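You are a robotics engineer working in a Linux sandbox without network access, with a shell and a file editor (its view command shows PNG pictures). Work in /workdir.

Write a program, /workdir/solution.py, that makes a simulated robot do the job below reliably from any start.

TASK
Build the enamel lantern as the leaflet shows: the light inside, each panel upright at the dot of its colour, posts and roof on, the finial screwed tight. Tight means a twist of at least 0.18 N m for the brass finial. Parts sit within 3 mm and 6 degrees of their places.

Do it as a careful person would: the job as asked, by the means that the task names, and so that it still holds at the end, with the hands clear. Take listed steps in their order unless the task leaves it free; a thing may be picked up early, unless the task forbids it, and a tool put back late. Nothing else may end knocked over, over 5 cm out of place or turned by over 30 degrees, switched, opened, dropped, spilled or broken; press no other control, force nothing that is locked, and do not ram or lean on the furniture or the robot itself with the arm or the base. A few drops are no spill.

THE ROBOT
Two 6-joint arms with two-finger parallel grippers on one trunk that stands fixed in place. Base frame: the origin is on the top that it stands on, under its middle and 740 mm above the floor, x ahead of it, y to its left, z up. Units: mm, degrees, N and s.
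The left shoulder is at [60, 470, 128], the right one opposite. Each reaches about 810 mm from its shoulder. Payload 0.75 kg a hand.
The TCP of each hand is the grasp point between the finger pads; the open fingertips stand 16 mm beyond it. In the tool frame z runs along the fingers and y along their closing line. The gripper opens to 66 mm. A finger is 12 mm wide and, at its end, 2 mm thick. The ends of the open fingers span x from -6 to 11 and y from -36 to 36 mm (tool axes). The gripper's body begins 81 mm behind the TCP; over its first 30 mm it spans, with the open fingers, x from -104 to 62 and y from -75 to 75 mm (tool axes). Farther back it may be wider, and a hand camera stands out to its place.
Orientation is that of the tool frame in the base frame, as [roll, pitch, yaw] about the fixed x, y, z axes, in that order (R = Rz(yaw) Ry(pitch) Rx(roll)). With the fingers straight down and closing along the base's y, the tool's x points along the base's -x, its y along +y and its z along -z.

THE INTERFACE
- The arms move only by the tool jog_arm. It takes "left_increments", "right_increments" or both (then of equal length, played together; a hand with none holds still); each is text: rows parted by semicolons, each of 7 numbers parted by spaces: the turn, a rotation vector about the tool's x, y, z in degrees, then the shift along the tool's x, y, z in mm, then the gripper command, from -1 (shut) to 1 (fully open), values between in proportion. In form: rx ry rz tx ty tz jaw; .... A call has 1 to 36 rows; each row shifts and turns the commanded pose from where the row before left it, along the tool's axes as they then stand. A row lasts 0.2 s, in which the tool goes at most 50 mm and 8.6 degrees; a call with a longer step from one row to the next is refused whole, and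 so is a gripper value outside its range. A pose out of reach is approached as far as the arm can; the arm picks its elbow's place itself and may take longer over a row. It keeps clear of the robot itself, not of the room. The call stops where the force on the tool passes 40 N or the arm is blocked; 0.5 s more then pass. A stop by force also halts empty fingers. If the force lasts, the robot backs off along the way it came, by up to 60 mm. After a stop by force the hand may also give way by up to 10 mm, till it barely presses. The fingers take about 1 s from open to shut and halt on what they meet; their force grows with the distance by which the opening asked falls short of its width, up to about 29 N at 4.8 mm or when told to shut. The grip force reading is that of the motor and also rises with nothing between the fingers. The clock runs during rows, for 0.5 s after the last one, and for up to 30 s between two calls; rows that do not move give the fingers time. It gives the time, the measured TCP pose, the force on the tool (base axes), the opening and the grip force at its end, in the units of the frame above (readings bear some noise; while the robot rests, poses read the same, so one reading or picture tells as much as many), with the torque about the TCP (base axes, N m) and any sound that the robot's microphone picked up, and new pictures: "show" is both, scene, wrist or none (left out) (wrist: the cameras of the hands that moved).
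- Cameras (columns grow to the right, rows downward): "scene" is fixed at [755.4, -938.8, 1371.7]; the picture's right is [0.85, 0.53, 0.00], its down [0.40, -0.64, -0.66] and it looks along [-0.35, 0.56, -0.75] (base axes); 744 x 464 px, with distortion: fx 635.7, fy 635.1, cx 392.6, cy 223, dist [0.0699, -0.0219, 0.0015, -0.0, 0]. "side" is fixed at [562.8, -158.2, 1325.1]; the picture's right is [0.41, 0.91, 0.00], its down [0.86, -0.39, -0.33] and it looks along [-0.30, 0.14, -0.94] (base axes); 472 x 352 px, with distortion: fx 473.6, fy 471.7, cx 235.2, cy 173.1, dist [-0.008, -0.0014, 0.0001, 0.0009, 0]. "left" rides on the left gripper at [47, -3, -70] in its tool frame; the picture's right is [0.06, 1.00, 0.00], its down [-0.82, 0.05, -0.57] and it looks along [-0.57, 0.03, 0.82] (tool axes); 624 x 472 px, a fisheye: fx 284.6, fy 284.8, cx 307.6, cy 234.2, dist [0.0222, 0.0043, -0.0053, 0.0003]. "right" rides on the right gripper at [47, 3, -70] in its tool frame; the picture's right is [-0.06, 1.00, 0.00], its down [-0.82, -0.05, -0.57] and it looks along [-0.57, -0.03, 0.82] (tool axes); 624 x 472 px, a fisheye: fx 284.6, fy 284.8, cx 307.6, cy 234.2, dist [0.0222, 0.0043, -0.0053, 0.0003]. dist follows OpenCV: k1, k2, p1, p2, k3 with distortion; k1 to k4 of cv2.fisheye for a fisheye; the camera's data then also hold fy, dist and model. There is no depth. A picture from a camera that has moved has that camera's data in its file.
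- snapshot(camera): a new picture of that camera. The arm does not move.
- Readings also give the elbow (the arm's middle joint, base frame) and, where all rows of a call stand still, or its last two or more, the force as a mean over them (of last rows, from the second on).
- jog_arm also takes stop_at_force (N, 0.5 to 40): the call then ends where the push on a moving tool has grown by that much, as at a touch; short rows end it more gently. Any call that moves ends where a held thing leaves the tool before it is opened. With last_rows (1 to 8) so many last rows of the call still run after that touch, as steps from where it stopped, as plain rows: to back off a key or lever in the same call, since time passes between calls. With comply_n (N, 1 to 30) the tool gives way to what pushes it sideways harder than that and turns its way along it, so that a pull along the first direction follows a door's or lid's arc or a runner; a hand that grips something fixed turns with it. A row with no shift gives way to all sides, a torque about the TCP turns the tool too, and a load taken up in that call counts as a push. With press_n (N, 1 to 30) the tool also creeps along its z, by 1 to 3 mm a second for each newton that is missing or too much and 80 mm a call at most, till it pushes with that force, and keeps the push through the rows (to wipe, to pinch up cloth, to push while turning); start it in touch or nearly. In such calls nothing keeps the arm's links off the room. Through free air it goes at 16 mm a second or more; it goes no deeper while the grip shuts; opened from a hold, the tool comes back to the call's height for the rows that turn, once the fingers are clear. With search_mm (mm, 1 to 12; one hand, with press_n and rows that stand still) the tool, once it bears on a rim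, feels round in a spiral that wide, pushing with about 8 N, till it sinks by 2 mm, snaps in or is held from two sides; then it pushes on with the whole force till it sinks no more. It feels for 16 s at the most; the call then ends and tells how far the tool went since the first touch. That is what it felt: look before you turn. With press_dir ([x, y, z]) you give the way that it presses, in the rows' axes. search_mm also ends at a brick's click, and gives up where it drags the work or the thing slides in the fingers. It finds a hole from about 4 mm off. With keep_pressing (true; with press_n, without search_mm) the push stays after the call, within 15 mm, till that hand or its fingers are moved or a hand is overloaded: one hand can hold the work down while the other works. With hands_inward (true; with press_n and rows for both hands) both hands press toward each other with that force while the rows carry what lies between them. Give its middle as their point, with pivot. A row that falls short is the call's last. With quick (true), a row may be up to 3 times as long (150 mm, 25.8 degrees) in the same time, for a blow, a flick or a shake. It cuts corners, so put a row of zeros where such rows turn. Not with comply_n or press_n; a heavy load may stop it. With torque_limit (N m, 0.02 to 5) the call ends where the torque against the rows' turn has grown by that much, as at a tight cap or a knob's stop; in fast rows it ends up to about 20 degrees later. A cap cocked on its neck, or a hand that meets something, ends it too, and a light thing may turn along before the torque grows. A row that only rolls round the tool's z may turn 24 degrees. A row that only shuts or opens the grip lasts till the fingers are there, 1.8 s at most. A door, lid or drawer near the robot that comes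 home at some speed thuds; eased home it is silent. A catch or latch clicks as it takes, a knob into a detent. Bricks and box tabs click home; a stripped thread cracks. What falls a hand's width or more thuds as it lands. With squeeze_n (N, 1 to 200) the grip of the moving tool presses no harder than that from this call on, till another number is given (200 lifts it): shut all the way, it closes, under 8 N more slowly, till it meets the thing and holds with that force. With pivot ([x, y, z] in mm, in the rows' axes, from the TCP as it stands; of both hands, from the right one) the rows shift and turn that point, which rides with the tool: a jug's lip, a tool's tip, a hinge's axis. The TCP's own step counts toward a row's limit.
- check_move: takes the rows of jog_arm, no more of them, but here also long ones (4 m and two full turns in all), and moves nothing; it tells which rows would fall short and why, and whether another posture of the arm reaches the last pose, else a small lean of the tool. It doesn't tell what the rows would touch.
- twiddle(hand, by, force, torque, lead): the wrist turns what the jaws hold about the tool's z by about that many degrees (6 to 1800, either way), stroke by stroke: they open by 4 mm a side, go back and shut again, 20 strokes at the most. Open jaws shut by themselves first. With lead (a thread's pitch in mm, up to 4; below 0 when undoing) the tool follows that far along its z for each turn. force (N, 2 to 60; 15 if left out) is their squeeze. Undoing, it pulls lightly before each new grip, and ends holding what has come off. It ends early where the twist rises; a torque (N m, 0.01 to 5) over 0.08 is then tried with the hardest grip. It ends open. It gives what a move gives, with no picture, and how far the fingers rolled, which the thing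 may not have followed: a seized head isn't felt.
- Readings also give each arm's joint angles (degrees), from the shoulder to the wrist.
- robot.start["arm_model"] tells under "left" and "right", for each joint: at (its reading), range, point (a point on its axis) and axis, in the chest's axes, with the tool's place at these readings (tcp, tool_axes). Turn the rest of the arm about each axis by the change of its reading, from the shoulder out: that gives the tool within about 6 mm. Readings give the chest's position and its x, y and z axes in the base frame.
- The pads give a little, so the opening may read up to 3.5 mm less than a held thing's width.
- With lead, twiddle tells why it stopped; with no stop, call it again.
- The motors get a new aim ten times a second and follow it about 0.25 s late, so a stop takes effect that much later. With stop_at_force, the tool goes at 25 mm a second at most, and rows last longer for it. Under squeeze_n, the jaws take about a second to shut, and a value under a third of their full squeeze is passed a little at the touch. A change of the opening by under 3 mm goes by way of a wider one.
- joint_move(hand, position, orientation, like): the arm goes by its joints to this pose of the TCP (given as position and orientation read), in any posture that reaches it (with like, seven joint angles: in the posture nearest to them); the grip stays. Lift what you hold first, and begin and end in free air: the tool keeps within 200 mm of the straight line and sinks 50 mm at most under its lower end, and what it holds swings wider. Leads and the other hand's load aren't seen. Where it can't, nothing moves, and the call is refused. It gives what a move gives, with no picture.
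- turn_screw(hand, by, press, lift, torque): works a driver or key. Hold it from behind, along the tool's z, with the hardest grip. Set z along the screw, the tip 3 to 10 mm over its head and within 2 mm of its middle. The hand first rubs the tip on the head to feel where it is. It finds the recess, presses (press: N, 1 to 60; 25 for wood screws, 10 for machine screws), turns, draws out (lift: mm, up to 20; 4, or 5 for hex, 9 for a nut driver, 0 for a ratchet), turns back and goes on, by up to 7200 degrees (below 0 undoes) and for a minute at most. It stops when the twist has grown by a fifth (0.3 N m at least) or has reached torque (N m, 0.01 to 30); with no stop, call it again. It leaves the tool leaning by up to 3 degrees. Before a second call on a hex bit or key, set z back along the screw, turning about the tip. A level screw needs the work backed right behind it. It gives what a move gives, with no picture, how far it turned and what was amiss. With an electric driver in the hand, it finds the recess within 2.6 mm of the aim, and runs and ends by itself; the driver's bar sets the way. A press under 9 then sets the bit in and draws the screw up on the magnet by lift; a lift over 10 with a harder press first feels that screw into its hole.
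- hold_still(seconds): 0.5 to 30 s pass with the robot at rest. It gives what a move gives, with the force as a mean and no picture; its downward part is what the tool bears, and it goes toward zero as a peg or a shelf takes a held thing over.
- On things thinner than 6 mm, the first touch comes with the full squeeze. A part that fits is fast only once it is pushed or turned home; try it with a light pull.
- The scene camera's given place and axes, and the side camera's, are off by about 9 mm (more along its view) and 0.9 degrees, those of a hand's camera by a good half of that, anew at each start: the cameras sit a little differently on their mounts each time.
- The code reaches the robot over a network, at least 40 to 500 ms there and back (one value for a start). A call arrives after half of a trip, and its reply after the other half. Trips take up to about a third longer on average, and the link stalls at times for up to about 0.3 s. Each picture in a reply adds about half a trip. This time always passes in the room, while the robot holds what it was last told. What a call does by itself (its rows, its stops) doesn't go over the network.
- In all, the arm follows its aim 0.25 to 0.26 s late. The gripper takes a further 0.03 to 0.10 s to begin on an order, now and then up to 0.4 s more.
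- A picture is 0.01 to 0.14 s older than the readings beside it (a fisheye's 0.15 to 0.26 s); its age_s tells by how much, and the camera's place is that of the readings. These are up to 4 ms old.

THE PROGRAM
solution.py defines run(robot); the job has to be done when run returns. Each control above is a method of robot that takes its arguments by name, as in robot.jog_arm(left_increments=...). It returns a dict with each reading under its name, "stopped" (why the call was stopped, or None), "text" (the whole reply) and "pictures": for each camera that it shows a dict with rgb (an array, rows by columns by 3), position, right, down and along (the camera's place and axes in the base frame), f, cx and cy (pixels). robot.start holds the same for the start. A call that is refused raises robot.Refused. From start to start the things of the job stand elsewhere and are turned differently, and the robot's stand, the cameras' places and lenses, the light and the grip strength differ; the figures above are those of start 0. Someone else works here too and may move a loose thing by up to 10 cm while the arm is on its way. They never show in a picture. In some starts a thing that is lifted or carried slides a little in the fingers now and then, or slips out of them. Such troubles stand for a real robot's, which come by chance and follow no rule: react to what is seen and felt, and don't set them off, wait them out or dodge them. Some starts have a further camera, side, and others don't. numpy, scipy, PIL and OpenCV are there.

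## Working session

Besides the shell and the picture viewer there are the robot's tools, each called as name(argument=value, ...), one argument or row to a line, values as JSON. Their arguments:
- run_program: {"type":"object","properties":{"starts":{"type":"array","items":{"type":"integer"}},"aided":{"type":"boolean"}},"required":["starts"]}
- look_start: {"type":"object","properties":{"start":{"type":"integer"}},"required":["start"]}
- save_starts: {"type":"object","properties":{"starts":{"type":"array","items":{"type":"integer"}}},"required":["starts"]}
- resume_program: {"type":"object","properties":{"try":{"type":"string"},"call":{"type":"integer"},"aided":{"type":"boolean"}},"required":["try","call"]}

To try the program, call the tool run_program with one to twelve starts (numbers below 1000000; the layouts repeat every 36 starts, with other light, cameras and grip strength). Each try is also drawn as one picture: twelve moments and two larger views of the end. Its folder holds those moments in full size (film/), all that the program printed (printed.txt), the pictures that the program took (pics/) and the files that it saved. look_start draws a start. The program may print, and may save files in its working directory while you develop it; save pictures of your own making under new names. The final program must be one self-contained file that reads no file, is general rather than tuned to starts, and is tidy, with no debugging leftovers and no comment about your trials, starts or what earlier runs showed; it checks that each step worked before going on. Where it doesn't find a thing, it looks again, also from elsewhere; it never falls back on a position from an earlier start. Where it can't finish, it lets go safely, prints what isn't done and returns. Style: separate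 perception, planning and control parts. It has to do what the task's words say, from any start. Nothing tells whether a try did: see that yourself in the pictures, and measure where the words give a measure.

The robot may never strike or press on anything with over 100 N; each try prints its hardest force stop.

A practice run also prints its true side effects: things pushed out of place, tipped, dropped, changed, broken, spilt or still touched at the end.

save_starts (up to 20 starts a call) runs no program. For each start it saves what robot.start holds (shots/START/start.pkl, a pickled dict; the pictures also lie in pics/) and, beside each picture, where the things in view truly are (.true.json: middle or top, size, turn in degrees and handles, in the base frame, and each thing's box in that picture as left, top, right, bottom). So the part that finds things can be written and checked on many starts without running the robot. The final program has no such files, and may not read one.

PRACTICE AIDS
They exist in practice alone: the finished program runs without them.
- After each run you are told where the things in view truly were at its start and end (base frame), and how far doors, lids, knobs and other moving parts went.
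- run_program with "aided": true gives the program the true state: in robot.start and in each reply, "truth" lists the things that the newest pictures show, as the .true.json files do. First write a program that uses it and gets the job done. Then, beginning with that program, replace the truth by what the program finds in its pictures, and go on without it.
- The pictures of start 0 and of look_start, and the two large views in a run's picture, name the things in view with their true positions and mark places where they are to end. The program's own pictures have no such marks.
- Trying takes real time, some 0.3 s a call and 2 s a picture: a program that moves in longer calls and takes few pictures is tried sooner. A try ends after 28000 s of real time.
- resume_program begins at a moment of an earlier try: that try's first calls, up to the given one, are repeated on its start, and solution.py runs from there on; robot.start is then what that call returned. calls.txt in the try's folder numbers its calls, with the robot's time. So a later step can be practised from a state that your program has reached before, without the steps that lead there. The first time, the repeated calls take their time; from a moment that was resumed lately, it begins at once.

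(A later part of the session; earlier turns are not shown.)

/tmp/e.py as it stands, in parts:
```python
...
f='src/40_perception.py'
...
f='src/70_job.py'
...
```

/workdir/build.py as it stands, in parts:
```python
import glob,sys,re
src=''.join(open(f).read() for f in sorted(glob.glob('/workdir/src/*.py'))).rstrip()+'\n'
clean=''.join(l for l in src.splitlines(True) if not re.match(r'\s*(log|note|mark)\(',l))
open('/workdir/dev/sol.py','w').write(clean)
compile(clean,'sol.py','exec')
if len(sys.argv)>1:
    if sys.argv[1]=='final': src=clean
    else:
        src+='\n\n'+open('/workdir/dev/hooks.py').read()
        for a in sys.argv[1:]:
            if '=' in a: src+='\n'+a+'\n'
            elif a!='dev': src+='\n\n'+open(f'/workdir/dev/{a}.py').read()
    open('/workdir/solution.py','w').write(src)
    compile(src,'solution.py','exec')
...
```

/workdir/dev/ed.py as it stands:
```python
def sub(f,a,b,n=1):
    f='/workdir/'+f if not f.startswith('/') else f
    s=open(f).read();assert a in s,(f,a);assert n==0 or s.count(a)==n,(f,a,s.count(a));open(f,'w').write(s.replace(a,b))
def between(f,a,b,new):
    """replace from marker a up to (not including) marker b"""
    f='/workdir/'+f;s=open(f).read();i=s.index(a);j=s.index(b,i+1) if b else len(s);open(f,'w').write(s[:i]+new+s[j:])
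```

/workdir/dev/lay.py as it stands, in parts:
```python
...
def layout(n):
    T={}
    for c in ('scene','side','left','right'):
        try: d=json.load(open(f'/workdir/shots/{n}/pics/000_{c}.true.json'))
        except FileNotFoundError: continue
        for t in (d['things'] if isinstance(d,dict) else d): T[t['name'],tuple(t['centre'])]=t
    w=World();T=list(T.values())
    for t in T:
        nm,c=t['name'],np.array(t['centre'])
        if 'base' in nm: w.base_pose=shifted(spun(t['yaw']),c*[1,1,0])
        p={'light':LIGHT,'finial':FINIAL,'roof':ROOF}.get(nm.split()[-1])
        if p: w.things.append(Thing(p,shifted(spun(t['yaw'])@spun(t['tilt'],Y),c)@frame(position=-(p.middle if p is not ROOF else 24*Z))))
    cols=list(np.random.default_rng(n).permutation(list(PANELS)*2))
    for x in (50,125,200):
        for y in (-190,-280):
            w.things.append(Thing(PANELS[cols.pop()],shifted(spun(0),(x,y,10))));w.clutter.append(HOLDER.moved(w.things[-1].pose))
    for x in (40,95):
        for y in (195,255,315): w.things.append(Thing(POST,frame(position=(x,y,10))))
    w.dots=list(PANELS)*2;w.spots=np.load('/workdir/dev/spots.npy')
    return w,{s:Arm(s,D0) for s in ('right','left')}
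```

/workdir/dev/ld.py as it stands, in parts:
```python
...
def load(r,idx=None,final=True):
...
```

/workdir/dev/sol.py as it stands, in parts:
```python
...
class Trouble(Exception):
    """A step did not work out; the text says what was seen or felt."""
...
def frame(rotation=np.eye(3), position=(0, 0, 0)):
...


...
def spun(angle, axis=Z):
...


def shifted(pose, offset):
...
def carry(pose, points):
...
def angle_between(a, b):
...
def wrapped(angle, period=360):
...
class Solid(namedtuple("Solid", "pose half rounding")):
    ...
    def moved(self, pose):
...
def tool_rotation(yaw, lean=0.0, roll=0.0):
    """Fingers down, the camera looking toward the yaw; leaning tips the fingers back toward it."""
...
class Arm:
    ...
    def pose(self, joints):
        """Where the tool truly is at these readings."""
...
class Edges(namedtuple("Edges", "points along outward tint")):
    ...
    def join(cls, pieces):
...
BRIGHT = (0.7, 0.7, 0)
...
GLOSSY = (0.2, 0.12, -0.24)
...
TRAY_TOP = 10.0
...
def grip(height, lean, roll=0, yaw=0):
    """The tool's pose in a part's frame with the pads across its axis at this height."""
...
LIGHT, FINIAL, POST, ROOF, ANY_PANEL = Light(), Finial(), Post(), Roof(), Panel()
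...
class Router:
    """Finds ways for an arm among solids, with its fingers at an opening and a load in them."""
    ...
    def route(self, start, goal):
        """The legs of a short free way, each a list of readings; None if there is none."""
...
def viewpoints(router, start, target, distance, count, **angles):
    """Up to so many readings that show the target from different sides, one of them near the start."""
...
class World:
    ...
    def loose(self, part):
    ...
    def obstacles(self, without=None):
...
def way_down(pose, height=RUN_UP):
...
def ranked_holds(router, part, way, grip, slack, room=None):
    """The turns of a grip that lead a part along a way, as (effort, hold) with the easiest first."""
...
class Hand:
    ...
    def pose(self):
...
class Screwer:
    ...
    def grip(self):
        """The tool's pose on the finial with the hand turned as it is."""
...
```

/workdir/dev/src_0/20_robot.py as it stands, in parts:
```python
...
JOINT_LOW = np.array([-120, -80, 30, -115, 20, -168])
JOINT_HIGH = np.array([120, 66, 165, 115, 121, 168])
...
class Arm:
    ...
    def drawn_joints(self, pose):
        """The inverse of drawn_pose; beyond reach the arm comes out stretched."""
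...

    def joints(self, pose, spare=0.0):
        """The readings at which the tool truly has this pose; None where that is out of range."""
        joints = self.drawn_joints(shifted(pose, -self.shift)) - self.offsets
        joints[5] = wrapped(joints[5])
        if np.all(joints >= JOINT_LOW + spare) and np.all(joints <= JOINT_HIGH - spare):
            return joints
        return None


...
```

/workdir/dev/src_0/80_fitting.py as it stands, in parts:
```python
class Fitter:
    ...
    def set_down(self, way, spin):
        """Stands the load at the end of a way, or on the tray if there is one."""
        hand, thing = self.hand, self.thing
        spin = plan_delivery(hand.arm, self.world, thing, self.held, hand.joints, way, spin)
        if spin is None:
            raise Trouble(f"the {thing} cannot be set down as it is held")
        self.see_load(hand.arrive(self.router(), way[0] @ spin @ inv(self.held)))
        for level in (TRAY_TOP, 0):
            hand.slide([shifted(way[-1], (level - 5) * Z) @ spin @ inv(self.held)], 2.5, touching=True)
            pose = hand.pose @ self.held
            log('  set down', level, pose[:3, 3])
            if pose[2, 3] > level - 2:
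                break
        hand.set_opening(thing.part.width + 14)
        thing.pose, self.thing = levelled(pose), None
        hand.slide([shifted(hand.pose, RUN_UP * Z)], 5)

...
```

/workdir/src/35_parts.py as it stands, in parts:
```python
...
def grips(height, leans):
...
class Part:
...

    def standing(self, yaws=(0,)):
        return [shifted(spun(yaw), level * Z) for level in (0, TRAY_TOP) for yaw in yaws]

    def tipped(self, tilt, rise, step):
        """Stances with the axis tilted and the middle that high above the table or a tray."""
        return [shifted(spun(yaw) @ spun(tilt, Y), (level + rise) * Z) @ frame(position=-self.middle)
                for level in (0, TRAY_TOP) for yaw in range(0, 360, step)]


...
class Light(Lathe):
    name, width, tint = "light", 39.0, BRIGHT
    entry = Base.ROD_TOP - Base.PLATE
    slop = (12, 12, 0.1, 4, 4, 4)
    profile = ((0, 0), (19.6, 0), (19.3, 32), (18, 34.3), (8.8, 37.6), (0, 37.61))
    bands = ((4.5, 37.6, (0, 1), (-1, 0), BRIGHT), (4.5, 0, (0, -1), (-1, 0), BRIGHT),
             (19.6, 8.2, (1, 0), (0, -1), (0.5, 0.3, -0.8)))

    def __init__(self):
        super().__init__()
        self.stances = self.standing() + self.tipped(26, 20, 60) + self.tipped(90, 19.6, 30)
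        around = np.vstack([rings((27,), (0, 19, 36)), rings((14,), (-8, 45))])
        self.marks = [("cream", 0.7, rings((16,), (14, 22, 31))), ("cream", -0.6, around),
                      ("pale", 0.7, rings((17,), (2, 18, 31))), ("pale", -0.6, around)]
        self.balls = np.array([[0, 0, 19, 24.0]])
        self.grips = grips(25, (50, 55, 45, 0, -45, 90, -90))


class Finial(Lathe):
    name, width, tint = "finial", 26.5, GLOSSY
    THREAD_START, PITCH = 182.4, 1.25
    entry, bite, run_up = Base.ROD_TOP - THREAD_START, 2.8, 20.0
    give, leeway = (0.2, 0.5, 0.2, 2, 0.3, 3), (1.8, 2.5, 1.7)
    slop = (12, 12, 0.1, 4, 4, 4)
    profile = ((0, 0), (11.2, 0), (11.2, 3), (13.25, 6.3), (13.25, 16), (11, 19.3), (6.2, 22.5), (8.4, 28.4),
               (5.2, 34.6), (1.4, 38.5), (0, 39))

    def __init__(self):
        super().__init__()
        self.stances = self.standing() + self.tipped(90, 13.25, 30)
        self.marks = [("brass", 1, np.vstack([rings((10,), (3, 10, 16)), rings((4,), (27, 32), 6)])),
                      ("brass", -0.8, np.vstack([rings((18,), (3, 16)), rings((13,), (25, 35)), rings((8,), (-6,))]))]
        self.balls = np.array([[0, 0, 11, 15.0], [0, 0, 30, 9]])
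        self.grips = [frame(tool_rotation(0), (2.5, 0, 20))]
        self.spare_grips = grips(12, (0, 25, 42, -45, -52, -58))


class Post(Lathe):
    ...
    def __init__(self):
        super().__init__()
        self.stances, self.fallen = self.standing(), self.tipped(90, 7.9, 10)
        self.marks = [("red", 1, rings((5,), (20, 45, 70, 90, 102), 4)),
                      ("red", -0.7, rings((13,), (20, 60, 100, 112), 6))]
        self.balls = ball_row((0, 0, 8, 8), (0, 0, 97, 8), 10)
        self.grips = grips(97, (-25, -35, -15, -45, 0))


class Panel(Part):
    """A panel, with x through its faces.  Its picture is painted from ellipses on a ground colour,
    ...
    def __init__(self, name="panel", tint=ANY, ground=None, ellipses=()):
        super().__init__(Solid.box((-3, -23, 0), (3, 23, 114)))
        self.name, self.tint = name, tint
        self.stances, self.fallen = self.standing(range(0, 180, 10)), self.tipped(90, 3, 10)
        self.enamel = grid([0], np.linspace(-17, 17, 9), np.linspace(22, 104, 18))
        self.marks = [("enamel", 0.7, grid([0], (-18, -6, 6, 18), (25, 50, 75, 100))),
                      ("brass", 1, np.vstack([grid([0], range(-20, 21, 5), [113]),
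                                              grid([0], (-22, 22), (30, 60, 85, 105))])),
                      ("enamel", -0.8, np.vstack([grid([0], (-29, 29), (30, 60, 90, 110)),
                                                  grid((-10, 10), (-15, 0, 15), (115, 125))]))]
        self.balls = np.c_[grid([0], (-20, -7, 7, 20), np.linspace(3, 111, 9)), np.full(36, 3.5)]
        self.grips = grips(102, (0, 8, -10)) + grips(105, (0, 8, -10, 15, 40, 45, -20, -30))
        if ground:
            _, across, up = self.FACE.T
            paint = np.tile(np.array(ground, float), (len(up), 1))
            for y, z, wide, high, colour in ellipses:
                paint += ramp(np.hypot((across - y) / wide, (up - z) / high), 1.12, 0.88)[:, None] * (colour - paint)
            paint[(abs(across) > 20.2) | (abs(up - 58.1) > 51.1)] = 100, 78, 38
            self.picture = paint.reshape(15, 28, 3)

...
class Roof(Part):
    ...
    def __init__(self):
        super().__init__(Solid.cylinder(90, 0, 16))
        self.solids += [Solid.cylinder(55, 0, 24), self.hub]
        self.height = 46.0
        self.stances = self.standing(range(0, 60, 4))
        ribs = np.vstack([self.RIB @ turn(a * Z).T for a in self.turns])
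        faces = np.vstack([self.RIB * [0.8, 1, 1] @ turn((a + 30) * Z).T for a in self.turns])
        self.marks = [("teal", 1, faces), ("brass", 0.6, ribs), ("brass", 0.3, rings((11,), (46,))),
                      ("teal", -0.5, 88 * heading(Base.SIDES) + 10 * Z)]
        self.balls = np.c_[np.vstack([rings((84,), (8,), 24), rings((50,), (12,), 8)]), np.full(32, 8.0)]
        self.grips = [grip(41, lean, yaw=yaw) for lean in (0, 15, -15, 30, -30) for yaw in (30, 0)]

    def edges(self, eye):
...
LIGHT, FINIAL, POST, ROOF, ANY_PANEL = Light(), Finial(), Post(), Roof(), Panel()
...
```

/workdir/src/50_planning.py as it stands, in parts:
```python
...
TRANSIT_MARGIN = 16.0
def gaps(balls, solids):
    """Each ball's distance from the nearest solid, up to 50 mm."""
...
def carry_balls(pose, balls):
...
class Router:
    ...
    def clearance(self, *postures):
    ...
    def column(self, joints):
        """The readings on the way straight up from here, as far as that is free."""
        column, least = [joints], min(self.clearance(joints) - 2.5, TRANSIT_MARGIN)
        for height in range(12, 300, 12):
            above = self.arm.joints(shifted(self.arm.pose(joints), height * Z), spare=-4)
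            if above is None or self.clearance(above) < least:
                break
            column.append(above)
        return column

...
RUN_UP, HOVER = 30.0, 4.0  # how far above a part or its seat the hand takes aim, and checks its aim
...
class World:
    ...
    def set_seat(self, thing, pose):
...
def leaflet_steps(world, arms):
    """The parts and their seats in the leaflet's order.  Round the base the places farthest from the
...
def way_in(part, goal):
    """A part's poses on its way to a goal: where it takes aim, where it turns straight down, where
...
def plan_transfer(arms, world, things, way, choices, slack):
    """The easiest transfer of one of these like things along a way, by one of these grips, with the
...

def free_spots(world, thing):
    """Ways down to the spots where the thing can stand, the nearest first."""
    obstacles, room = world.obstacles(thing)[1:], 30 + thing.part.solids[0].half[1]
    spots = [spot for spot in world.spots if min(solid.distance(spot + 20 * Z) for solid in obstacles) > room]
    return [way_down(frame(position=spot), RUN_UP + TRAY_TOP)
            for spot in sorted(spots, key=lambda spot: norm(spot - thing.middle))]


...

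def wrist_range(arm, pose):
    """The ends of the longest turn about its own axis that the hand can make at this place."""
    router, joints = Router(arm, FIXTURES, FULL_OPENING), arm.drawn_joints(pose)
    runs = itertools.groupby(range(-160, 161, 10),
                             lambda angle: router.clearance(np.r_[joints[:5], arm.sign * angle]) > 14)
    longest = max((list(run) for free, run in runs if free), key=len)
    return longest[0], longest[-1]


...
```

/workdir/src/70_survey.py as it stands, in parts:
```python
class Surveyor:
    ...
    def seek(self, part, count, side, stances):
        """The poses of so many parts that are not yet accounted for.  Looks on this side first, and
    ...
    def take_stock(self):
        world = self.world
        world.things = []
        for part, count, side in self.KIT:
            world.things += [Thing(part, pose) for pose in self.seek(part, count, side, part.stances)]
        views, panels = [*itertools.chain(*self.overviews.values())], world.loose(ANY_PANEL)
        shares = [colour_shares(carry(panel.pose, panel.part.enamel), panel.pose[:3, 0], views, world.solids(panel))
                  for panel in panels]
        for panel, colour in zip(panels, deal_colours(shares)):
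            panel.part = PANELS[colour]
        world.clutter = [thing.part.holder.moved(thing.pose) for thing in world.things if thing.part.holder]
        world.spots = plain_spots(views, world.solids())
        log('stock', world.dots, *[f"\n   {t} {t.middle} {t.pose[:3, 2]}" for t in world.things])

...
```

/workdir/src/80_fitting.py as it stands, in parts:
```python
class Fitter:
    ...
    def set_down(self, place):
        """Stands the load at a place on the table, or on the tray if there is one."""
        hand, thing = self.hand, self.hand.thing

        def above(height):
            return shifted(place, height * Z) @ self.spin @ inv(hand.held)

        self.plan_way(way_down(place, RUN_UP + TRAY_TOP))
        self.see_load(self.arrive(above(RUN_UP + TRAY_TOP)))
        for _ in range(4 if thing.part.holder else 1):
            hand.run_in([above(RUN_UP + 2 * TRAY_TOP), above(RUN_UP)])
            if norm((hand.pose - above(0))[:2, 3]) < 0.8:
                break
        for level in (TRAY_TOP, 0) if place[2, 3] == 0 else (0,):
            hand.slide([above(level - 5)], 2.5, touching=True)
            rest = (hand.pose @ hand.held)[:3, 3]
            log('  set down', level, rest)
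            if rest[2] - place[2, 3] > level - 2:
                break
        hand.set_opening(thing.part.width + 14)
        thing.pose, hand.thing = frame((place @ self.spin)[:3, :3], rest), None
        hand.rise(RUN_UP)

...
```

```bash
cd /workdir; sed -i 's/w.clutter.append(HOLDER.moved/w.clutter.append(ANY_PANEL.holder.moved/' dev/lay.py; python3 build.py; python3 -c "import pyflakes" 2>&1; cd dev; (timeout 560 python3 t52.py $(seq 0 2 35) > o1.txt 2>&1 & timeout 560 python3 t52.py $(seq 1 2 35) > o2.txt 2>&1; wait); cat o1.txt o2.txt | sort -n | cut -c1-220
```

```text
2324 lines
Traceback (most recent call last):
  File "<string>", line 1, in <module>
    import pyflakes
ModuleNotFoundError: No module named 'pyflakes'
0 20 liR50 teR8 yeR8 blR10 blR8 yeR8 teR8 poL35 poL25 poL25 poL25 poL35 poL35 roL15 fiR0 (-160, 160) NOROUTE-park
1 13 liR50 teR15 yeR10 blR0 blR8 yeR8 teR10 poL25 poL25 poL25 poL25 poL35 poL35 roL0 fiR42* fiL0 (-160, 160)
2 13 liR50 teR20 yeR15 blR0 blR8 yeR8 teR10 poL25 poL25 poL25 poL25 poL35 poL35 roL15 fiR0* fiL0 (-160, 160)
3 29 liR50 teR10 yeR0 blR0 blR10 yeR8 teR10 poL25 poL25 poL25 poL25 poL35 poL35 roL15 TROUBLE the finial cannot be brought to its place from where it is
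4 23 liR50 teR8 yeR10 blR8 blR8 yeR8 teR8 poR35 poL25 poL25 poL25 poL35 poL35 roL15 fiR0 (-160, 160) NOROUTE-park
5 15 liR50 teR0 yeR0 blR8 blR10 yeR8 teR10 poL25 poL25 poL15 poL25 poL35 poL35 roL15 fiR58* NOROUTE-pick fiR0 (-160, 160)
6 24 liR50 blR10 teR0 yeR10 yeR8 teR8 blR10 poR35 poL25 poL25 poL25 poL35 poL35 roL15 fiR0 (-160, 160) NOROUTE-park
7 20 liR50 teR10 yeR10 blR0 blR10 yeR8 teR10 poL25 poL25 poL25* poL15 poL25 poL35 poL35 roL0 fiR42* fiR0 (-160, 160) NOROUTE-park
8 16 liR50 teR10 yeR0 blR8 blR10 yeR8 teR10 poL25 poL25 poL25 poL25 poL35 poL35 roL15 fiR0 (-160, 160)
9 14 liR50 teR20 yeR15 blR15 blR8 yeR8 teR10 poL25 poL25 poL25 poL25 poL35 poL35 roL15 fiR25* fiL0 (-160, 160)
10 15 liR50 yeR8 blR10 teR10 teR8 blR8 yeR8 poL25 poL25 poL25 poL25 poL35 poL35 roL0 fiR0 (-160, 160)
11 21 liR50 teR0 yeR0 blR8 blR0 yeR8 teR10 poL35 poL25 poL25 poL25 poL35 poL35 roL15 fiR0 (-160, 160)
12 15 liR50 blR15 teR8 yeR0 yeR8 teR8 blR8 poL25 poL25 poL25 poL25 poL35 poL35 roL15 fiR0* fiL0 (-160, 160)
13 23 liR50 teR10 yeR0 blR0 blR8 yeR8 teR10 poR35 poL25 poL25 poL25 poL35 poL35 roL15 fiR0 (-160, 160)
14 12 liR50 blR8 teR10 yeR8 yeR8 teR8 blR8 poL35 poL25 poL25 poL25 poL35 poL35 roL15 fiR0 (-160, 160)
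15 14 liR50 teR10 yeR0 blR0 blR8 yeR8 teR10 poL35 poL25 poL25 poL25 poL35 poL35 roL15 fiR0 (-160, 160)
16 23 liR90* liR50 blR10 teR10 yeR0 yeR8 teR8 blR10 poL25 poL25 poL25 poL25 poL35 poL35 roL15 fiR0 (-160, 160)
17 14 liR50 teR10 yeR0 blR8 blR10 yeR8 teR10 poL25 poL25 poL15 poL25 poL35 poL35 roL15 fiR0 (-160, 160)
18 16 liR50 teR0 yeR0 blR8 blR10 yeR8 teR8 poL25 poL25 poL15 poL25 poL35 poL35 roL15 fiR0 (-160, 160)
19 15 liR50 teR10 yeR10 blR0 blR10 yeR8 teR10 poL25 poL25 poL0 poL25 poL35 poL35 roL0 fiR42* fiR0 (-160, 160)
20 22 liR50 blR0 teR8 yeR0 yeR8 teR8 blR10 poR35 poL25 poL25 poL25 poL35 poL35 roL15 fiR25* fiR0 (-160, 160)
21 29 liR50 teR0 yeR0 blR8 blR0 yeR8 teR10 poL25 poL25 poL25* poR25 poL25 poL35 poL35 roL15 fiR0 (-80, 160)
22 14 liR50 teR15 yeR8 blR0 blR8 yeR8 teR10 poL25 poL25 poL25 poL25 poL25 poL35 roL15 fiR25* fiL0 (-160, 160)
23 21 liR50 yeR8 blR8 teR10 teR8 blR8 yeR8 poR35 poL25 poL25 poL25 poL35 poL35 roL15 fiR0 (-160, 160)
24 13 liR50 teR20 yeR15 blR10 blR8 yeR8 teR10 poL25 poL25 poL25 poL25 poL25 poL35 roL15 fiR0* fiL0 (-160, 160)
25 15 liR45 teR8 yeR0 blR8 blR0 yeR8 teR10 poL25 poL25 poL0 poL25 poL35 poL35 roL0 fiR0 (-80, 160)
26 15 liR45 teR10 yeR0 blR8 blR10 yeR8 teR10 poL25 poL25 poL15 poL25 poL35 poL35 roL15 fiR25* fiR0 (-160, 160)
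27 16 liR45 teR0 yeR0 blR8 blR10 yeR8 teR10 poL25 poL25 poL15 poL25 poL35 poL35 NOROUTE-audit roL15 fiR0 (-160, 160)
28 34 liR90* liR50 teR0 yeR0 blR8 blR10 yeR8 teR10 poL35 poL25 poL25 poL25 poL35 poL35 roL15 fiR0 (-160, 160)
29 13 liR50 yeR10 blR10 teR8 teR0 blR8 yeR10 poL25 poL25 poL25 poL25 poL35 poL35 roL15 fiR52* fiR0 (-160, 160)
30 14 liR50 teR20 yeR10 blR10 blR8 yeR8 teR10 poL25 poL25 poL25 poL25 poL35 poL35 roL15 fiR0* fiL0 (-160, 160)
31 19 liR50 teR0 yeR8 blR8 blR10 yeR8 teR10 poL25 poL25 poL15 poL25 poL35 poL35 roL15 fiR0 (-160, 160)
32 45 liR50 blR0 teR8 yeR0 yeR8 teR8 blR8 poR35 poL25 poL25 poL25 poL35 poL35 roL15 TROUBLE the finial cannot be brought to its place from where it is
33 16 liR50 teR0 yeR0 blR8 blR10 yeR8 teR8 poL25 poL25 poL15 poL25 poL35 poL35 roL15 fiR0 (-160, 160)
34 13 liR45 teR10 yeR0 blR8 blR10 yeR8 teR10 poL25 poL25 poL15 poL25 poL35 poL35 roL15 fiR0 (-160, 160)
35 42 liR45 teR0 yeR8 blR8 blR10 yeR8 teR10 poR35 poL25 poL25* poL15 poL25 poL35 poL35 roL15 TROUBLE the finial cannot be brought to its place from where it is
```

```bash
cd /workdir/dev; cat > t53.py <<'E'
from lay import *
import sys
for n in (1,3,5,7,19,26,29,32,35):
    w,A=layout(n);f=w.loose(FINIAL)[0]
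    print(n,f.middle,f.pose[:3,2],'base',w.base_pose[:2,3],'light',w.loose(LIGHT)[0].middle)
    w.things=[t for t in w.things if t is f]
    for s,a in A.items():
        r=Router(a,w.obstacles(f),FINIAL.width+14)
        out=[]
        for lean in (0,25,42,50,60,70,80,90,-45,-52,-58,-70,-80,-90):
            h=ranked_holds(r,FINIAL,way_down(f.pose),grip(12,lean),2)
            out.append(f'{lean}:{len(h)}')
        print('   ',s,' '.join(out))
E
python3 t53.py; python3 - <<'E'
import json
d=json.load(open('/workdir/shots/3/pics/000_scene.true.json'))
for t in (d['things'] if isinstance(d,dict) else d): print(t)
E
```

```text
1 [ 344. -209.   13.] [-0.03 -1.    0.  ] base [225.  24.] light [ 312. -346.   23.]
    right 0:0 25:0 42:3 50:3 60:2 70:2 80:3 90:3 -45:3 -52:3 -58:2 -70:2 -80:3 -90:3
    left 0:0 25:0 42:0 50:0 60:0 70:0 80:0 90:0 -45:0 -52:0 -58:0 -70:0 -80:0 -90:0
3 [ 310. -105.   12.] [-0.52  0.77 -0.37] base [216.   5.] light [ 324. -261.   25.]
    right 0:0 25:0 42:0 50:0 60:0 70:0 80:3 90:3 -45:0 -52:0 -58:0 -70:0 -80:0 -90:1
    left 0:0 25:0 42:0 50:0 60:0 70:0 80:1 90:2 -45:0 -52:0 -58:0 -70:0 -80:0 -90:0
5 [ 339. -132.   13.] [-0.44  0.9   0.  ] base [174. -13.] light [ 304. -334.   25.]
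    right 0:0 25:0 42:3 50:3 60:3 70:3 80:3 90:3 -45:0 -52:2 -58:3 -70:3 -80:3 -90:3
    left 0:0 25:0 42:0 50:3 60:3 70:0 80:0 90:0 -45:0 -52:0 -58:0 -70:0 -80:0 -90:0
7 [ 273. -116.   13.] [ 1.   -0.07  0.  ] base [177.  24.] light [ 321. -279.   25.]
    right 0:0 25:0 42:3 50:3 60:3 70:3 80:3 90:3 -45:3 -52:3 -58:3 -70:3 -80:3 -90:3
    left 0:0 25:0 42:0 50:0 60:0 70:0 80:0 90:1 -45:0 -52:0 -58:0 -70:0 -80:0 -90:1
19 [297. -99.  14.] [-0.98 -0.17  0.  ] base [166.  27.] light [ 247. -265.   29.]
    right 0:0 25:0 42:3 50:3 60:2 70:3 80:3 90:3 -45:3 -52:3 -58:3 -70:3 -80:3 -90:3
    left 0:0 25:0 42:0 50:0 60:0 70:1 80:1 90:1 -45:0 -52:0 -58:0 -70:1 -80:1 -90:1
26 [ 337. -106.   13.] [ 0.71 -0.71  0.  ] base [173.  -2.] light [ 297. -259.   29.]
    right 0:0 25:3 42:3 50:3 60:3 70:3 80:3 90:3 -45:3 -52:3 -58:3 -70:3 -80:3 -90:3
    left 0:0 25:0 42:0 50:0 60:0 70:0 80:0 90:0 -45:0 -52:0 -58:0 -70:0 -80:0 -90:0
29 [ 347. -186.   14.] [-0.16  0.99  0.  ] base [234.  -4.] light [ 308. -301.   29.]
    right 0:0 25:0 42:3 50:3 60:3 70:3 80:3 90:3 -45:0 -52:2 -58:2 -70:3 -80:3 -90:3
    left 0:0 25:0 42:2 50:0 60:0 70:0 80:0 90:0 -45:0 -52:0 -58:0 -70:0 -80:0 -90:0
32 [ 283. -119.   13.] [-1.    0.09  0.  ] base [222. -18.] light [ 338. -329.   19.]
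    right 0:0 25:0 42:1 50:1 60:1 70:1 80:2 90:3 -45:1 -52:1 -58:1 -70:1 -80:2 -90:3
    left 0:0 25:0 42:0 50:0 60:0 70:0 80:0 90:0 -45:0 -52:0 -58:0 -70:0 -80:0 -90:1
35 [ 328. -120.   13.] [-0.79  0.62  0.  ] base [167. -32.] light [ 247. -345.   23.]
    right 0:0 25:0 42:1 50:3 60:3 70:3 80:3 90:3 -45:0 -52:0 -58:2 -70:3 -80:3 -90:3
    left 0:0 25:0 42:0 50:2 60:2 70:1 80:0 90:0 -45:0 -52:0 -58:1 -70:1 -80:0 -90:0
{'name': 'lantern base', 'centre': [216.0, 5.0, 94.0], 'size': [188.0, 163.0, 187.0], 'yaw': -80.0, 'tilt': 0, 'foot_top_z': [0.0, 187.0], 'box': [373, 255, 429, 293]}
{'name': 'blue crane panel', 'centre': [200.0, -280.0, 67.0], 'size': [46.0, 6.0, 114.0], 'yaw': 90.0, 'tilt': 0, 'foot_top_z': [10.0, 124.0], 'box': [329, 291, 343, 324]}
{'name': 'teal pine panel', 'centre': [125.0, -190.0, 67.0], 'size': [46.0, 6.0, 114.0], 'yaw': 90.0, 'tilt': 0, 'foot_top_z': [10.0, 124.0], 'box': [333, 263, 347, 293]}
{'name': 'yellow blossom panel', 'centre': [50.0, -280.0, 67.0], 'size': [46.0, 6.0, 114.0], 'yaw': 90.0, 'tilt': 0, 'foot_top_z': [10.0, 124.0], 'box': [296, 267, 311, 299]}
{'name': 'blue crane panel', 'centre': [50.0, -190.0, 67.0], 'size': [46.0, 6.0, 114.0], 'yaw': 90.0, 'tilt': 0, 'foot_top_z': [10.0, 124.0], 'box': [317, 252, 331, 281]}
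{'name': 'teal pine panel', 'centre': [200.0, -190.0, 67.0], 'size': [46.0, 6.0, 114.0], 'yaw': 90.0, 'tilt': 0, 'foot_top_z': [10.0, 124.0], 'box': [351, 275, 362, 307]}
{'name': 'yellow blossom panel', 'centre': [125.0, -280.0, 67.0], 'size': [46.0, 6.0, 114.0], 'yaw': 90.0, 'tilt': 0, 'foot_top_z': [10.0, 124.0], 'box': [312, 279, 326, 311]}
{'name': 'red lantern post', 'centre': [95.0, 195.0, 63.0], 'size': [16.0, 16.0, 105.0], 'yaw': 90.0, 'tilt': 0, 'foot_top_z': [10.0, 115.0], 'box': [408, 205, 413, 228]}
{'name': 'red lantern post', 'centre': [95.0, 255.0, 63.0], 'size': [16.0, 16.0, 105.0], 'yaw': 90.0, 'tilt': 0, 'foot_top_z': [10.0, 115.0], 'box': [419, 198, 424, 222]}
{'name': 'red lantern post', 'centre': [95.0, 315.0, 63.0], 'size': [16.0, 16.0, 105.0], 'yaw': 90.0, 'tilt': 0, 'foot_top_z': [10.0, 115.0], 'box': [429, 190, 435, 214]}
{'name': 'red lantern post', 'centre': [40.0, 195.0, 63.0], 'size': [16.0, 16.0, 105.0], 'yaw': 90.0, 'tilt': 0, 'foot_top_z': [10.0, 115.0], 'box': [398, 199, 402, 209]}
{'name': 'red lantern post', 'centre': [40.0, 255.0, 63.0], 'size': [16.0, 16.0, 105.0], 'yaw': 90.0, 'tilt': 0, 'foot_top_z': [10.0, 115.0], 'box': [408, 191, 413, 215]}
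{'name': 'red lantern post', 'centre': [40.0, 315.0, 63.0], 'size': [16.0, 16.0, 105.0], 'yaw': 90.0, 'tilt': 0, 'foot_top_z': [10.0, 115.0], 'box': [419, 184, 424, 208]}
{'name': 'cream ring light', 'centre': [324.0, -261.0, 25.0], 'size': [40.0, 38.0, 37.0], 'yaw': -4.0, 'tilt': 21, 'foot_top_z': [0.0, 49.0], 'box': [362, 326, 378, 343]}
{'name': 'green lantern roof', 'centre': [254.0, 250.0, 34.0], 'size': [188.0, 163.0, 47.0], 'yaw': -174.0, 'tilt': 0, 'foot_top_z': [10.0, 57.0], 'box': [430, 222, 479, 258]}
{'name': 'brass finial', 'centre': [310.0, -105.0, 12.0], 'size': [27.0, 27.0, 39.0], 'yaw': 124.0, 'tilt': 112, 'foot_top_z': [-11.0, 34.0], 'box': [394, 302, 405, 311]}
```

View /workdir/start0/pics/000_scene.png

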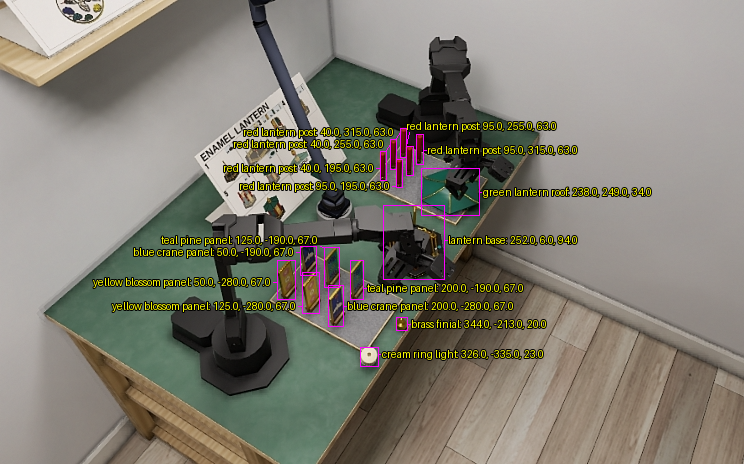

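```bash
cd /workdir/dev; cat > e1.py <<'E'
from ed import *
sub('src/20_robot.py','''    def joints(self, pose, spare=0.0):
        """The readings at which the tool truly has this pose; None where that is out of range."""
        joints = self.drawn_joints(shifted(pose, -self.shift)) - self.offsets
        joints[5] = wrapped(joints[5])
        if np.all(joints >= JOINT_LOW + spare) and np.all(joints <= JOINT_HIGH - spare):
            return joints
        return None
''','''    def any_joints(self, pose):
        """The readings at which the tool truly has this pose, in range or not."""
        joints = self.drawn_joints(shifted(pose, -self.shift)) - self.offsets
        return np.r_[joints[:5], wrapped(joints[5])]

    def joints(self, pose, spare=0.0):
        """The same, or None where that leaves less than so many degrees of a joint's range."""
        joints = self.any_joints(pose)
        return joints if np.all(joints >= JOINT_LOW + spare) and np.all(joints <= JOINT_HIGH - spare) else None
''')
sub('src/50_planning.py','''        """The readings on the way straight up from here, as far as that is free."""
        column, least = [joints], min(self.clearance(joints) - 2.5, TRANSIT_MARGIN)
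        for height in range(12, 300, 12):
            above = self.arm.joints(shifted(self.arm.pose(joints), height * Z), spare=-4)
            if above is None or self.clearance(above) < least:
                break
''','''        """The readings on the way up from here, as far as that is free and as straight as the joints allow."""
        column, least = [joints], min(self.clearance(joints) - 2.5, TRANSIT_MARGIN)
        for height in range(12, 300, 12):
            wanted = self.arm.any_joints(shifted(self.arm.pose(joints), height * Z))
            above = np.clip(wanted, JOINT_LOW - 4, JOINT_HIGH + 4)
            if abs(wanted - above).max() > 12 or abs(above - column[-1]).max() > 12 or self.clearance(above) < least:
                break
''')
between('src/50_planning.py','def free_spots','def wrist_range','''def free_spots(world, thing, stances):
    """Ways down to the spots where there is room for the thing in one of these stances, the nearest first."""
    obstacles = world.obstacles(thing)[1:]
    poses = [shifted(stance, spot) for spot in sorted(world.spots, key=lambda spot: norm(spot - thing.middle))
             for stance in stances]
    return (way_down(pose, RUN_UP + TRAY_TOP) for pose in poses
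            if gaps(carry_balls(pose, thing.part.balls), obstacles).min() > 25)


def plan_staging(arms, world, thing, stances, onward, slack):
    """The transfer that sets a thing down in one of these stances, at a spot where it can easily be
    taken by one of the onward grips, each given as (arm, grip); None if there is none."""
    part = thing.part
    choices = [*part.spare_grips, *part.grips]
    routers = {arm: Router(arm, world.obstacles(thing), part.width + 14) for arm in arms}
    choices = [choice for choice in choices if any(
        ranked_holds(router, part, way_down(thing.pose), choice, slack) for router in routers.values())]
    for ease in (16, 8) if choices else ():
        downs = (down for down in free_spots(world, thing, stances) if any(
            len(ranked_holds(routers[arm], part, down, choice, ease, 1)) > len(part.turns) / 12 for arm, choice in onward))
        for down in itertools.islice(downs, 25):
            transfer = plan_transfer(arms, world, [thing], down, choices, slack)
            if transfer:
                return transfer
    return None


def plan_fetch(arms, world, things, way):
    """The next transfer that gets one of these like things toward a way: along it if that can be done,
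    else to a spot where the thing is stood up, else to one where it lies the right way for that."""
    thing, part = things[0], things[0].part
    arms = sorted(arms, key=lambda arm: norm(arm.shoulder - thing.middle))
    for slack in (5, 2):
        fitting = [(arm, choice) for arm in arms for choice in part.grips
                   if ranked_holds(Router(arm, world.obstacles(thing), part.width + 4), part, way, choice, slack)]
        transfer = (plan_transfer(arms, world, things, way, part.grips, slack)
                    or plan_staging(arms, world, thing, [np.eye(4)], fitting, slack))
        if transfer:
            return transfer
    transfer = plan_staging(arms, world, thing, part.lying, list(itertools.product(arms, part.raising_grips)), 2)
    if transfer is None:
        raise Trouble(f"the {thing} cannot be brought to its place from where it is")
    return transfer


''')
E
python3 e1.py; grep -n "fallen\|spare_grips\|tipped" ../src/*.py
```

```text
../src/35_parts.py:37:    spare_grips = ()  # further grips, good enough to stand it on the table
../src/35_parts.py:38:    fallen = []  # further stances, which it may take after a mishap
../src/35_parts.py:48:    def tipped(self, tilt, rise, step):
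../src/35_parts.py:105:        self.stances = self.standing() + self.tipped(26, 20, 60) + self.tipped(90, 19.6, 30)
../src/35_parts.py:124:        self.stances = self.standing() + self.tipped(90, 13.25, 30)
../src/35_parts.py:129:        self.spare_grips = grips(12, (0, 25, 42, -45, -52, -58))
../src/35_parts.py:142:        self.stances, self.fallen = self.standing(), self.tipped(90, 7.9, 10)
../src/35_parts.py:161:        self.stances, self.fallen = self.standing(range(0, 180, 10)), self.tipped(90, 3, 10)
../src/40_perception.py:330:    poses = search(part, views, part.stances + part.fallen, near[:2] - span, near[:2] + span, known=known, count=12)
../src/50_planning.py:338:    choices = [*part.spare_grips, *part.grips]
../src/70_survey.py:134:            thing.pose, = self.seek(part, 1, self.nearer_side(thing.middle), part.stances + part.fallen)
```

```bash
cd /workdir/dev; cat > e1.py <<'E'
from ed import *
f='src/35_parts.py'
sub(f,'''    spare_grips = ()  # further grips, good enough to stand it on the table
    fallen = []  # further stances, which it may take after a mishap
''','''    raising_grips = []  # those by which it can be taken lying and set down standing
    spare_grips = []  # further grips, good enough to move it on the table
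    lying = []  # its stances when it has fallen over
''')
sub(f,'''        self.stances = self.standing() + self.tipped(26, 20, 60) + self.tipped(90, 19.6, 30)
''','''        self.lying = self.tipped(90, 19.6, 30)
        self.stances = self.standing() + self.tipped(26, 20, 60) + self.lying
''')
sub(f,'''        self.grips = grips(25, (50, 55, 45, 0, -45, 90, -90))
''','''        self.grips = grips(25, (50, 55, 45, 0, -45, 90, -90))
        self.raising_grips = grips(25, (50, -45))
''')
sub(f,'''        self.stances = self.standing() + self.tipped(90, 13.25, 30)
''','''        self.lying = self.tipped(90, 13.25, 30)
        self.stances = self.standing() + self.lying + self.tipped(111, 12, 30)
''')
sub(f,'''        self.spare_grips = grips(12, (0, 25, 42, -45, -52, -58))
''','''        self.raising_grips = grips(12, (42, -45, -52, -58))
        self.spare_grips = grips(12, (0, 25)) + self.raising_grips + grips(12, (90, -90))
''')
sub(f,'''        self.stances, self.fallen = self.standing(), self.tipped(90, 7.9, 10)
''','''        self.stances, self.lying = self.standing(), self.tipped(90, 7.9, 10)
''')
sub(f,'''        self.grips = grips(97, (-25, -35, -15, -45, 0))
''','''        self.grips = grips(97, (-25, -35, -15, -45, 0))
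        self.raising_grips = grips(97, (-45, -55, 45))
        self.spare_grips = self.raising_grips + grips(52, (90, -90))
''')
sub(f,'self.stances, self.fallen = self.standing(range(0, 180, 10)), self.tipped(90, 3, 10)','self.stances, self.lying = self.standing(range(0, 180, 10)), self.tipped(90, 3, 10)')
sub(f,'''        self.grips = grips(102, (0, 8, -10)) + grips(105, (0, 8, -10, 15, 40, 45, -20, -30))
''','''        self.raising_grips = [shifted(grip(105, lean), np.sign(lean) * 4.2 * X) for lean in (45, -45, -55)]
        self.grips = grips(102, (0, 8, -10)) + grips(105, (0, 8, -10, 15, 40, -20, -30)) + self.raising_grips
        self.spare_grips = [shifted(grip(57, 90), 2.2 * X)]
''')
sub(f,'''    def standing(self, yaws=(0,)):
        return [shifted(spun(yaw), level * Z) for level in (0, TRAY_TOP) for yaw in yaws]

    def tipped(self, tilt, rise, step):
        """Stances with the axis tilted and the middle that high above the table or a tray."""
        return [shifted(spun(yaw) @ spun(tilt, Y), (level + rise) * Z) @ frame(position=-self.middle)
                for level in (0, TRAY_TOP) for yaw in range(0, 360, step)]
''','''    def tipped(self, tilt, rise, step):
        """Stances with the axis tilted and the middle that high above the table."""
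        return [shifted(spun(yaw) @ spun(tilt, Y), rise * Z) @ frame(position=-self.middle)
                for yaw in range(0, 360, step)]

    def rests(self, fallen=False):
        """Its stances on the table and on a tray."""
        stances = self.stances + (self.lying if fallen and not self.laid_out_lying else [])
        return [shifted(stance, level * Z) for level in (0, TRAY_TOP) for stance in stances]
''')
# simpler: stances never include the lying ones twice
sub(f,'''        stances = self.stances + (self.lying if fallen and not self.laid_out_lying else [])
        return [shifted(stance, level * Z) for level in (0, TRAY_TOP) for stance in stances]
''','''        stances = self.stances + self.lying * (fallen or self.topples)
        return [shifted(stance, level * Z) for level in (0, TRAY_TOP) for stance in stances]
''')
sub(f,'''    lying = []  # its stances when it has fallen over
''','''    stances, lying = [np.eye(4)], []  # how it stands on the table, and how it lies there
    topples = False  # whether it may lie from the start
''')
sub(f,'''        self.lying = self.tipped(90, 19.6, 30)
        self.stances = self.standing() + self.tipped(26, 20, 60) + self.lying
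''','''        self.stances, self.lying = self.stances + self.tipped(26, 20, 60), self.tipped(90, 19.6, 30)
''')
sub(f,'''        self.lying = self.tipped(90, 13.25, 30)
        self.stances = self.standing() + self.lying + self.tipped(111, 12, 30)
''','''        self.stances, self.lying = self.stances + self.tipped(111, 12, 30), self.tipped(90, 13.25, 30)
''')
sub(f,'self.stances, self.lying = self.standing(), self.tipped(90, 7.9, 10)','self.lying = self.tipped(90, 7.9, 10)')
sub(f,'self.standing(range(0, 180, 10))','[spun(yaw) for yaw in range(0, 180, 10)]')
sub(f,'self.standing(range(0, 60, 4))','[spun(yaw) for yaw in range(0, 60, 4)]')
sub(f,'name, width, tint = "light", 39.0, BRIGHT','name, width, tint, topples = "light", 39.0, BRIGHT, True')
sub(f,'name, width, tint = "finial", 26.5, GLOSSY','name, width, tint, topples = "finial", 26.5, GLOSSY, True')
sub('src/40_perception.py','part.stances + part.fallen','part.rests(fallen=True)')
sub('src/70_survey.py','part.stances + part.fallen','part.rests(fallen=True)')
sub('src/70_survey.py','self.seek(part, count, side, part.stances)','self.seek(part, count, side, part.rests())')
sub('src/80_fitting.py','for level in (TRAY_TOP, 0) if place[2, 3] == 0 else (0,):','for level in (TRAY_TOP, 0):')
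E
python3 e1.py; cd ..; python3 build.py; cd dev; (timeout 570 python3 t52.py 3 0 4 6 16 20 22 24 26 28 30 > o1.txt 2>&1 & timeout 570 python3 t52.py 32 35 5 7 1 9 19 21 27 29 2 > o2.txt 2>&1; wait); cat o1.txt o2.txt | sort -n | cut -c1-220
```

```text
2348 lines
0 24 liR50 teR8 yeR8 blR10 blR8 yeR8 teR8 poL35 poL25 poL25 poL25 poL35 poL35 roL15 fiR0 (-160, 160) NOROUTE-park
1 19 liR50 teR15 yeR10 blR0 blR8 yeR8 teR10 poL25 poL25 poL25 poL25 poL35 poL35 roL0 fiR42* fiL0 (-160, 160)
2 18 liR50 teR20 yeR15 blR0 blR8 yeR8 teR10 poL25 poL25 poL25 poL25 poL35 poL35 roL15 fiR0* fiL0 (-160, 160)
3 18 liR50 teR10 yeR0 blR0 blR0 yeR8 NOROUTE-pick teR10 poL25 poL25 poL25 poL25 poL35 poL35 roL15 TROUBLE the finial cannot be brought to its place from where it is
4 25 liR50 teR8 yeR10 blR8 blR8 yeR8 teR8 poR35 poL25 poL25 poL25 poL35 poL35 roL15 fiR0 (-160, 160) NOROUTE-park
5 20 liR50 teR0 yeR0 blR8 blR10 yeR8 teR10 poL25 poL25 poL15 poL25 poL35 poL35 roL15 fiR58* NOROUTE-pick fiR0 (-160, 160)
6 29 liR50 blR10 teR0 yeR10 yeR8 teR8 blR10 poR35 poL25 poL25 poL25 poL35 poL35 roL15 fiR0 (-160, 160)
7 26 liR50 teR10 yeR10 blR0 blR10 yeR8 teR10 poL25 poL25 poL45* poL15 poL25 poL35 poL35 roL0 fiR42* fiR0 (-160, 160)
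9 19 liR50 teR20 yeR15 blR15 blR8 yeR8 teR10 poL25 poL25 poL25 poL25 poL35 poL35 roL15 fiR25* fiL0 (-160, 160)
16 26 liR90* liR50 blR10 teR10 yeR0 yeR8 teR8 blR10 poL25 poL25 poL25 poL25 poL35 poL35 roL15 fiR0 (-160, 160)
19 20 liR50 teR10 yeR10 blR0 blR10 yeR8 teR10 poL25 poL25 poL0 poL25 poL35 poL35 roL0 fiR42* fiR0 (-160, 160)
20 29 liR50 blR0 teR8 yeR0 yeR8 teR8 blR10 poR35 poL25 poL25 poL25 poL35 poL35 roL15 fiR25* fiR0 (-160, 160)
21 35 liR50 teR0 yeR0 blR8 blR0 yeR8 teR10 poL25 poL25 poL45* poR25 poL25 poL35 poL35 roL15 fiR0 (-80, 160)
22 19 liR50 teR15 yeR8 blR0 blR8 yeR8 teR10 poL25 poL25 poL25 poL25 poL25 poL35 roL15 fiR0* fiL0 (-160, 160)
24 19 liR50 teR20 yeR15 blR10 blR8 yeR8 teR10 poL25 poL25 poL25 poL25 poL25 poL35 roL15 fiR0* fiL0 (-160, 160)
26 21 liR45 teR10 yeR0 blR8 blR10 yeR8 teR10 poL25 poL25 poL15 poL25 poL35 poL35 roL15 fiR25* fiR0 (-160, 160)
27 21 liR45 teR0 yeR0 blR8 blR10 yeR8 teR10 poL25 poL25 poL15 poL25 poL35 poL35 NOROUTE-audit roL15 fiR0 (-160, 160)
28 36 liR90* liR50 teR0 yeR0 blR8 blR10 yeR8 teR10 poL35 poL25 poL25 poL25 poL35 poL35 roL15 fiR0 (-160, 160)
29 17 liR50 yeR10 blR10 teR8 teR0 blR8 yeR10 poL25 poL25 poL25 poL25 poL35 poL35 roL15 fiR52* fiR0 (-160, 160)
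30 19 liR50 teR20 yeR10 blR10 blR8 yeR8 teR10 poL25 poL25 poL25 poL25 poL35 poL35 roL15 fiR0* fiL0 (-160, 160)
32 27 liR50 blR0 teR8 yeR0 yeR8 teR8 blR8 poR35 poL25 poL25 poL25 poL35 poL35 roL15 TROUBLE the finial cannot be brought to its place from where it is
35 34 liR45 teR0 yeR8 blR8 blR10 yeR8 teR10 poR35 poL25 poL45* poL15 poL25 poL35 poL35 roL15 fiR90* fiR42* fiR0 (-160, 160)
```

```bash
cd /workdir/dev; cat > e1.py <<'E'
from ed import *
f='src/35_parts.py'
sub(f,'''    spare_grips = []  # further grips, good enough to move it on the table
''','''    table_grips = []  # those by which it can be moved on the table
''')
sub(f,'''        self.grips = grips(25, (50, 55, 45, 0, -45, 90, -90))
''','''        self.grips = self.table_grips = grips(25, (50, 55, 45, 0, -45, 90, -90))
''')
sub(f,'self.spare_grips = grips(12, (0, 25)) + self.raising_grips + grips(12, (90, -90))','self.table_grips = grips(12, (0, 25)) + self.raising_grips + grips(12, (90, -90, 110, -110))')
sub(f,'self.spare_grips = self.raising_grips + grips(52, (90, -90))','self.table_grips = self.grips + self.raising_grips + grips(52, (90, -90))')
sub(f,'self.spare_grips = [shifted(grip(57, 90), 2.2 * X)]','self.table_grips = self.grips + [shifted(grip(57, 90), 2.2 * X)]')
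sub(f,'''        self.grips = [grip(41, lean, yaw=yaw) for lean in (0, 15, -15, 30, -30) for yaw in (30, 0)]
''','''        self.grips = self.table_grips = [grip(41, lean, yaw=yaw) for lean in (0, 15, -15, 30, -30) for yaw in (30, 0)]
''')
sub('src/50_planning.py','''    choices = [*part.spare_grips, *part.grips]
''','')
sub('src/50_planning.py','[choice for choice in choices if any(','[choice for choice in part.table_grips if any(')
E
python3 e1.py; cd ..; python3 build.py; cd dev; cat > t54.py <<'E'
from lay import *
import sys
def built(n):
    w,A=layout(n)
    w.clutter+=[POST.holder.moved(t.pose) for t in w.loose(POST)]
    for part,seat in leaflet_steps(w,A)[:-1]: w.set_seat(w.loose(part)[0],w.base_pose@seat)
    return w,A
if __name__=='__main__':
  for n in (3,32,35):
    w,A=built(n);f=w.loose(FINIAL)[0]
    print(n,f.middle,f.pose[:3,2],'base',w.base_pose[:2,3])
    for s,a in A.items():
        r=Router(a,w.obstacles(f),FINIAL.width+14)
        out=[]
        for lean in (0,25,42,50,60,70,80,90,100,110,120,-45,-52,-58,-70,-80,-90,-100,-110,-120):
            h=ranked_holds(r,FINIAL,way_down(f.pose),grip(12,lean),2)
            out.append(f'{lean}:{len(h)}')
        print('   ',s,' '.join(out))
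    way=way_in(FINIAL,w.base_pose@frame(position=182.4*Z))
    for k in range(3):
        p=plan_fetch(A.values(),w,[f],way);print('   ->',p.side,angle_between(p.hold[:3,2],-Z),p.way[-1][:3,3],p.way[-1][:3,2]);f.pose=p.way[-1]@p.spin
        if p.way is way:break
E
python3 t54.py
```

```text
2347 lines
3 [ 310. -105.   12.] [-0.52  0.77 -0.37] base [216.   5.]
    right 0:0 25:0 42:0 50:0 60:0 70:0 80:0 90:0 100:0 110:3 120:4 -45:0 -52:0 -58:0 -70:0 -80:0 -90:0 -100:0 -110:0 -120:1
    left 0:0 25:0 42:0 50:0 60:0 70:0 80:0 90:0 100:0 110:0 120:0 -45:0 -52:0 -58:0 -70:0 -80:0 -90:0 -100:0 -110:0 -120:0
   -> right 110.0 [ 250.5  -180.     13.25] [1. 0. 0.]
   -> right 42.00000000000001 [ 270. -180.    0.] [0. 0. 1.]
   -> right 0.0 [216.    5.  182.4] [0. 0. 1.]
32 [ 283. -119.   13.] [-1.    0.09  0.  ] base [222. -18.]
    right 0:0 25:0 42:0 50:0 60:0 70:0 80:0 90:0 100:1 110:2 120:3 -45:0 -52:0 -58:0 -70:0 -80:0 -90:0 -100:0 -110:1 -120:2
    left 0:0 25:0 42:0 50:0 60:0 70:0 80:0 90:0 100:0 110:0 120:0 -45:0 -52:0 -58:0 -70:0 -80:0 -90:0 -100:0 -110:0 -120:0
   -> right 110.0 [ 250.5  -180.     13.25] [1. 0. 0.]
   -> right 42.0 [ 270. -180.    0.] [0. 0. 1.]
   -> right 0.0 [222.  -18.  182.4] [0. 0. 1.]
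35 [ 328. -120.   13.] [-0.79  0.62  0.  ] base [167. -32.]
    right 0:0 25:0 42:0 50:0 60:1 70:3 80:3 90:3 100:3 110:3 120:3 -45:0 -52:0 -58:0 -70:0 -80:0 -90:0 -100:2 -110:3 -120:3
    left 0:0 25:0 42:0 50:0 60:1 70:1 80:0 90:0 100:0 110:0 120:0 -45:0 -52:0 -58:0 -70:0 -80:0 -90:0 -100:0 -110:0 -120:0
   -> right 90.0 [290.25 -73.11  13.25] [ 0.5  -0.87  0.  ]
   -> right 42.0 [330. -60.   0.] [0. 0. 1.]
   -> right 0.0 [167.  -32.  182.4] [0. 0. 1.]
```

```bash
cd /workdir/dev; sed -i 's/grips(12, (90, -90, 110, -110))/grips(12, (90, -90, 110, -110, 125, -125))/' ../src/35_parts.py; (cd ..; python3 build.py); cat > t55.py <<'E'
from t54 import *
def park(a): return a.joints(frame(tool_rotation(60*a.sign),(300,-430*a.sign,260)))
for n in (0,4):
    w,A=built(n);f=w.loose(FINIAL)[0]
    way=way_in(FINIAL,w.base_pose@frame(position=182.4*Z))
    p=plan_fetch(A.values(),w,[f],way);a=A[p.side];w.set_seat(f,p.way[-1]@p.spin)
    q=a.joints(shifted(f.pose@p.hold,20*Z),-3)
    r=Router(a,w.obstacles(),46)
    c=r.column(q);print(n,q,len(c),[round(r.clearance(j),1) for j in c], r.route(q,park(a)) is not None)
    for h in (12,24,36,48): print(a.any_joints(shifted(a.pose(q),h*Z)))
    b=A['left']
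    for v in viewpoints(Router(b,w.obstacles(),66),park(b),carry(w.base_pose,85*Z),240,3,leans=(0,12),rolls=(-10,0,10)): print(Router(b,w.obstacles(),46).route(v,park(b)) is not None)
E
python3 t55.py
```

```text
2347 lines
0 [  68.28   36.01   37.23    0.    106.76 -115.72] 2 [np.float64(9.8), np.float64(9.8)] False
[  68.28   37.85   31.49   -0.    110.66 -115.72]
[  68.28   41.09   22.96   -0.    115.94 -115.72]
[  68.28   45.9    11.31   -0.    122.79 -115.72]
[  68.28   44.97   11.31   -0.    123.72 -115.72]
True
True
True
4 [ 64.62  36.09  37.09   0.   106.82  14.62] 3 [np.float64(9.8), np.float64(9.8), np.float64(8.5)] False
[ 64.62  37.95  31.31   0.   110.74  14.62]
[ 64.62  41.26  22.65   0.   116.09  14.62]
[ 64.62  45.91  11.31   0.   122.78  14.62]
[ 64.62  44.97  11.31   0.   123.72  14.62]
True
True
True
```

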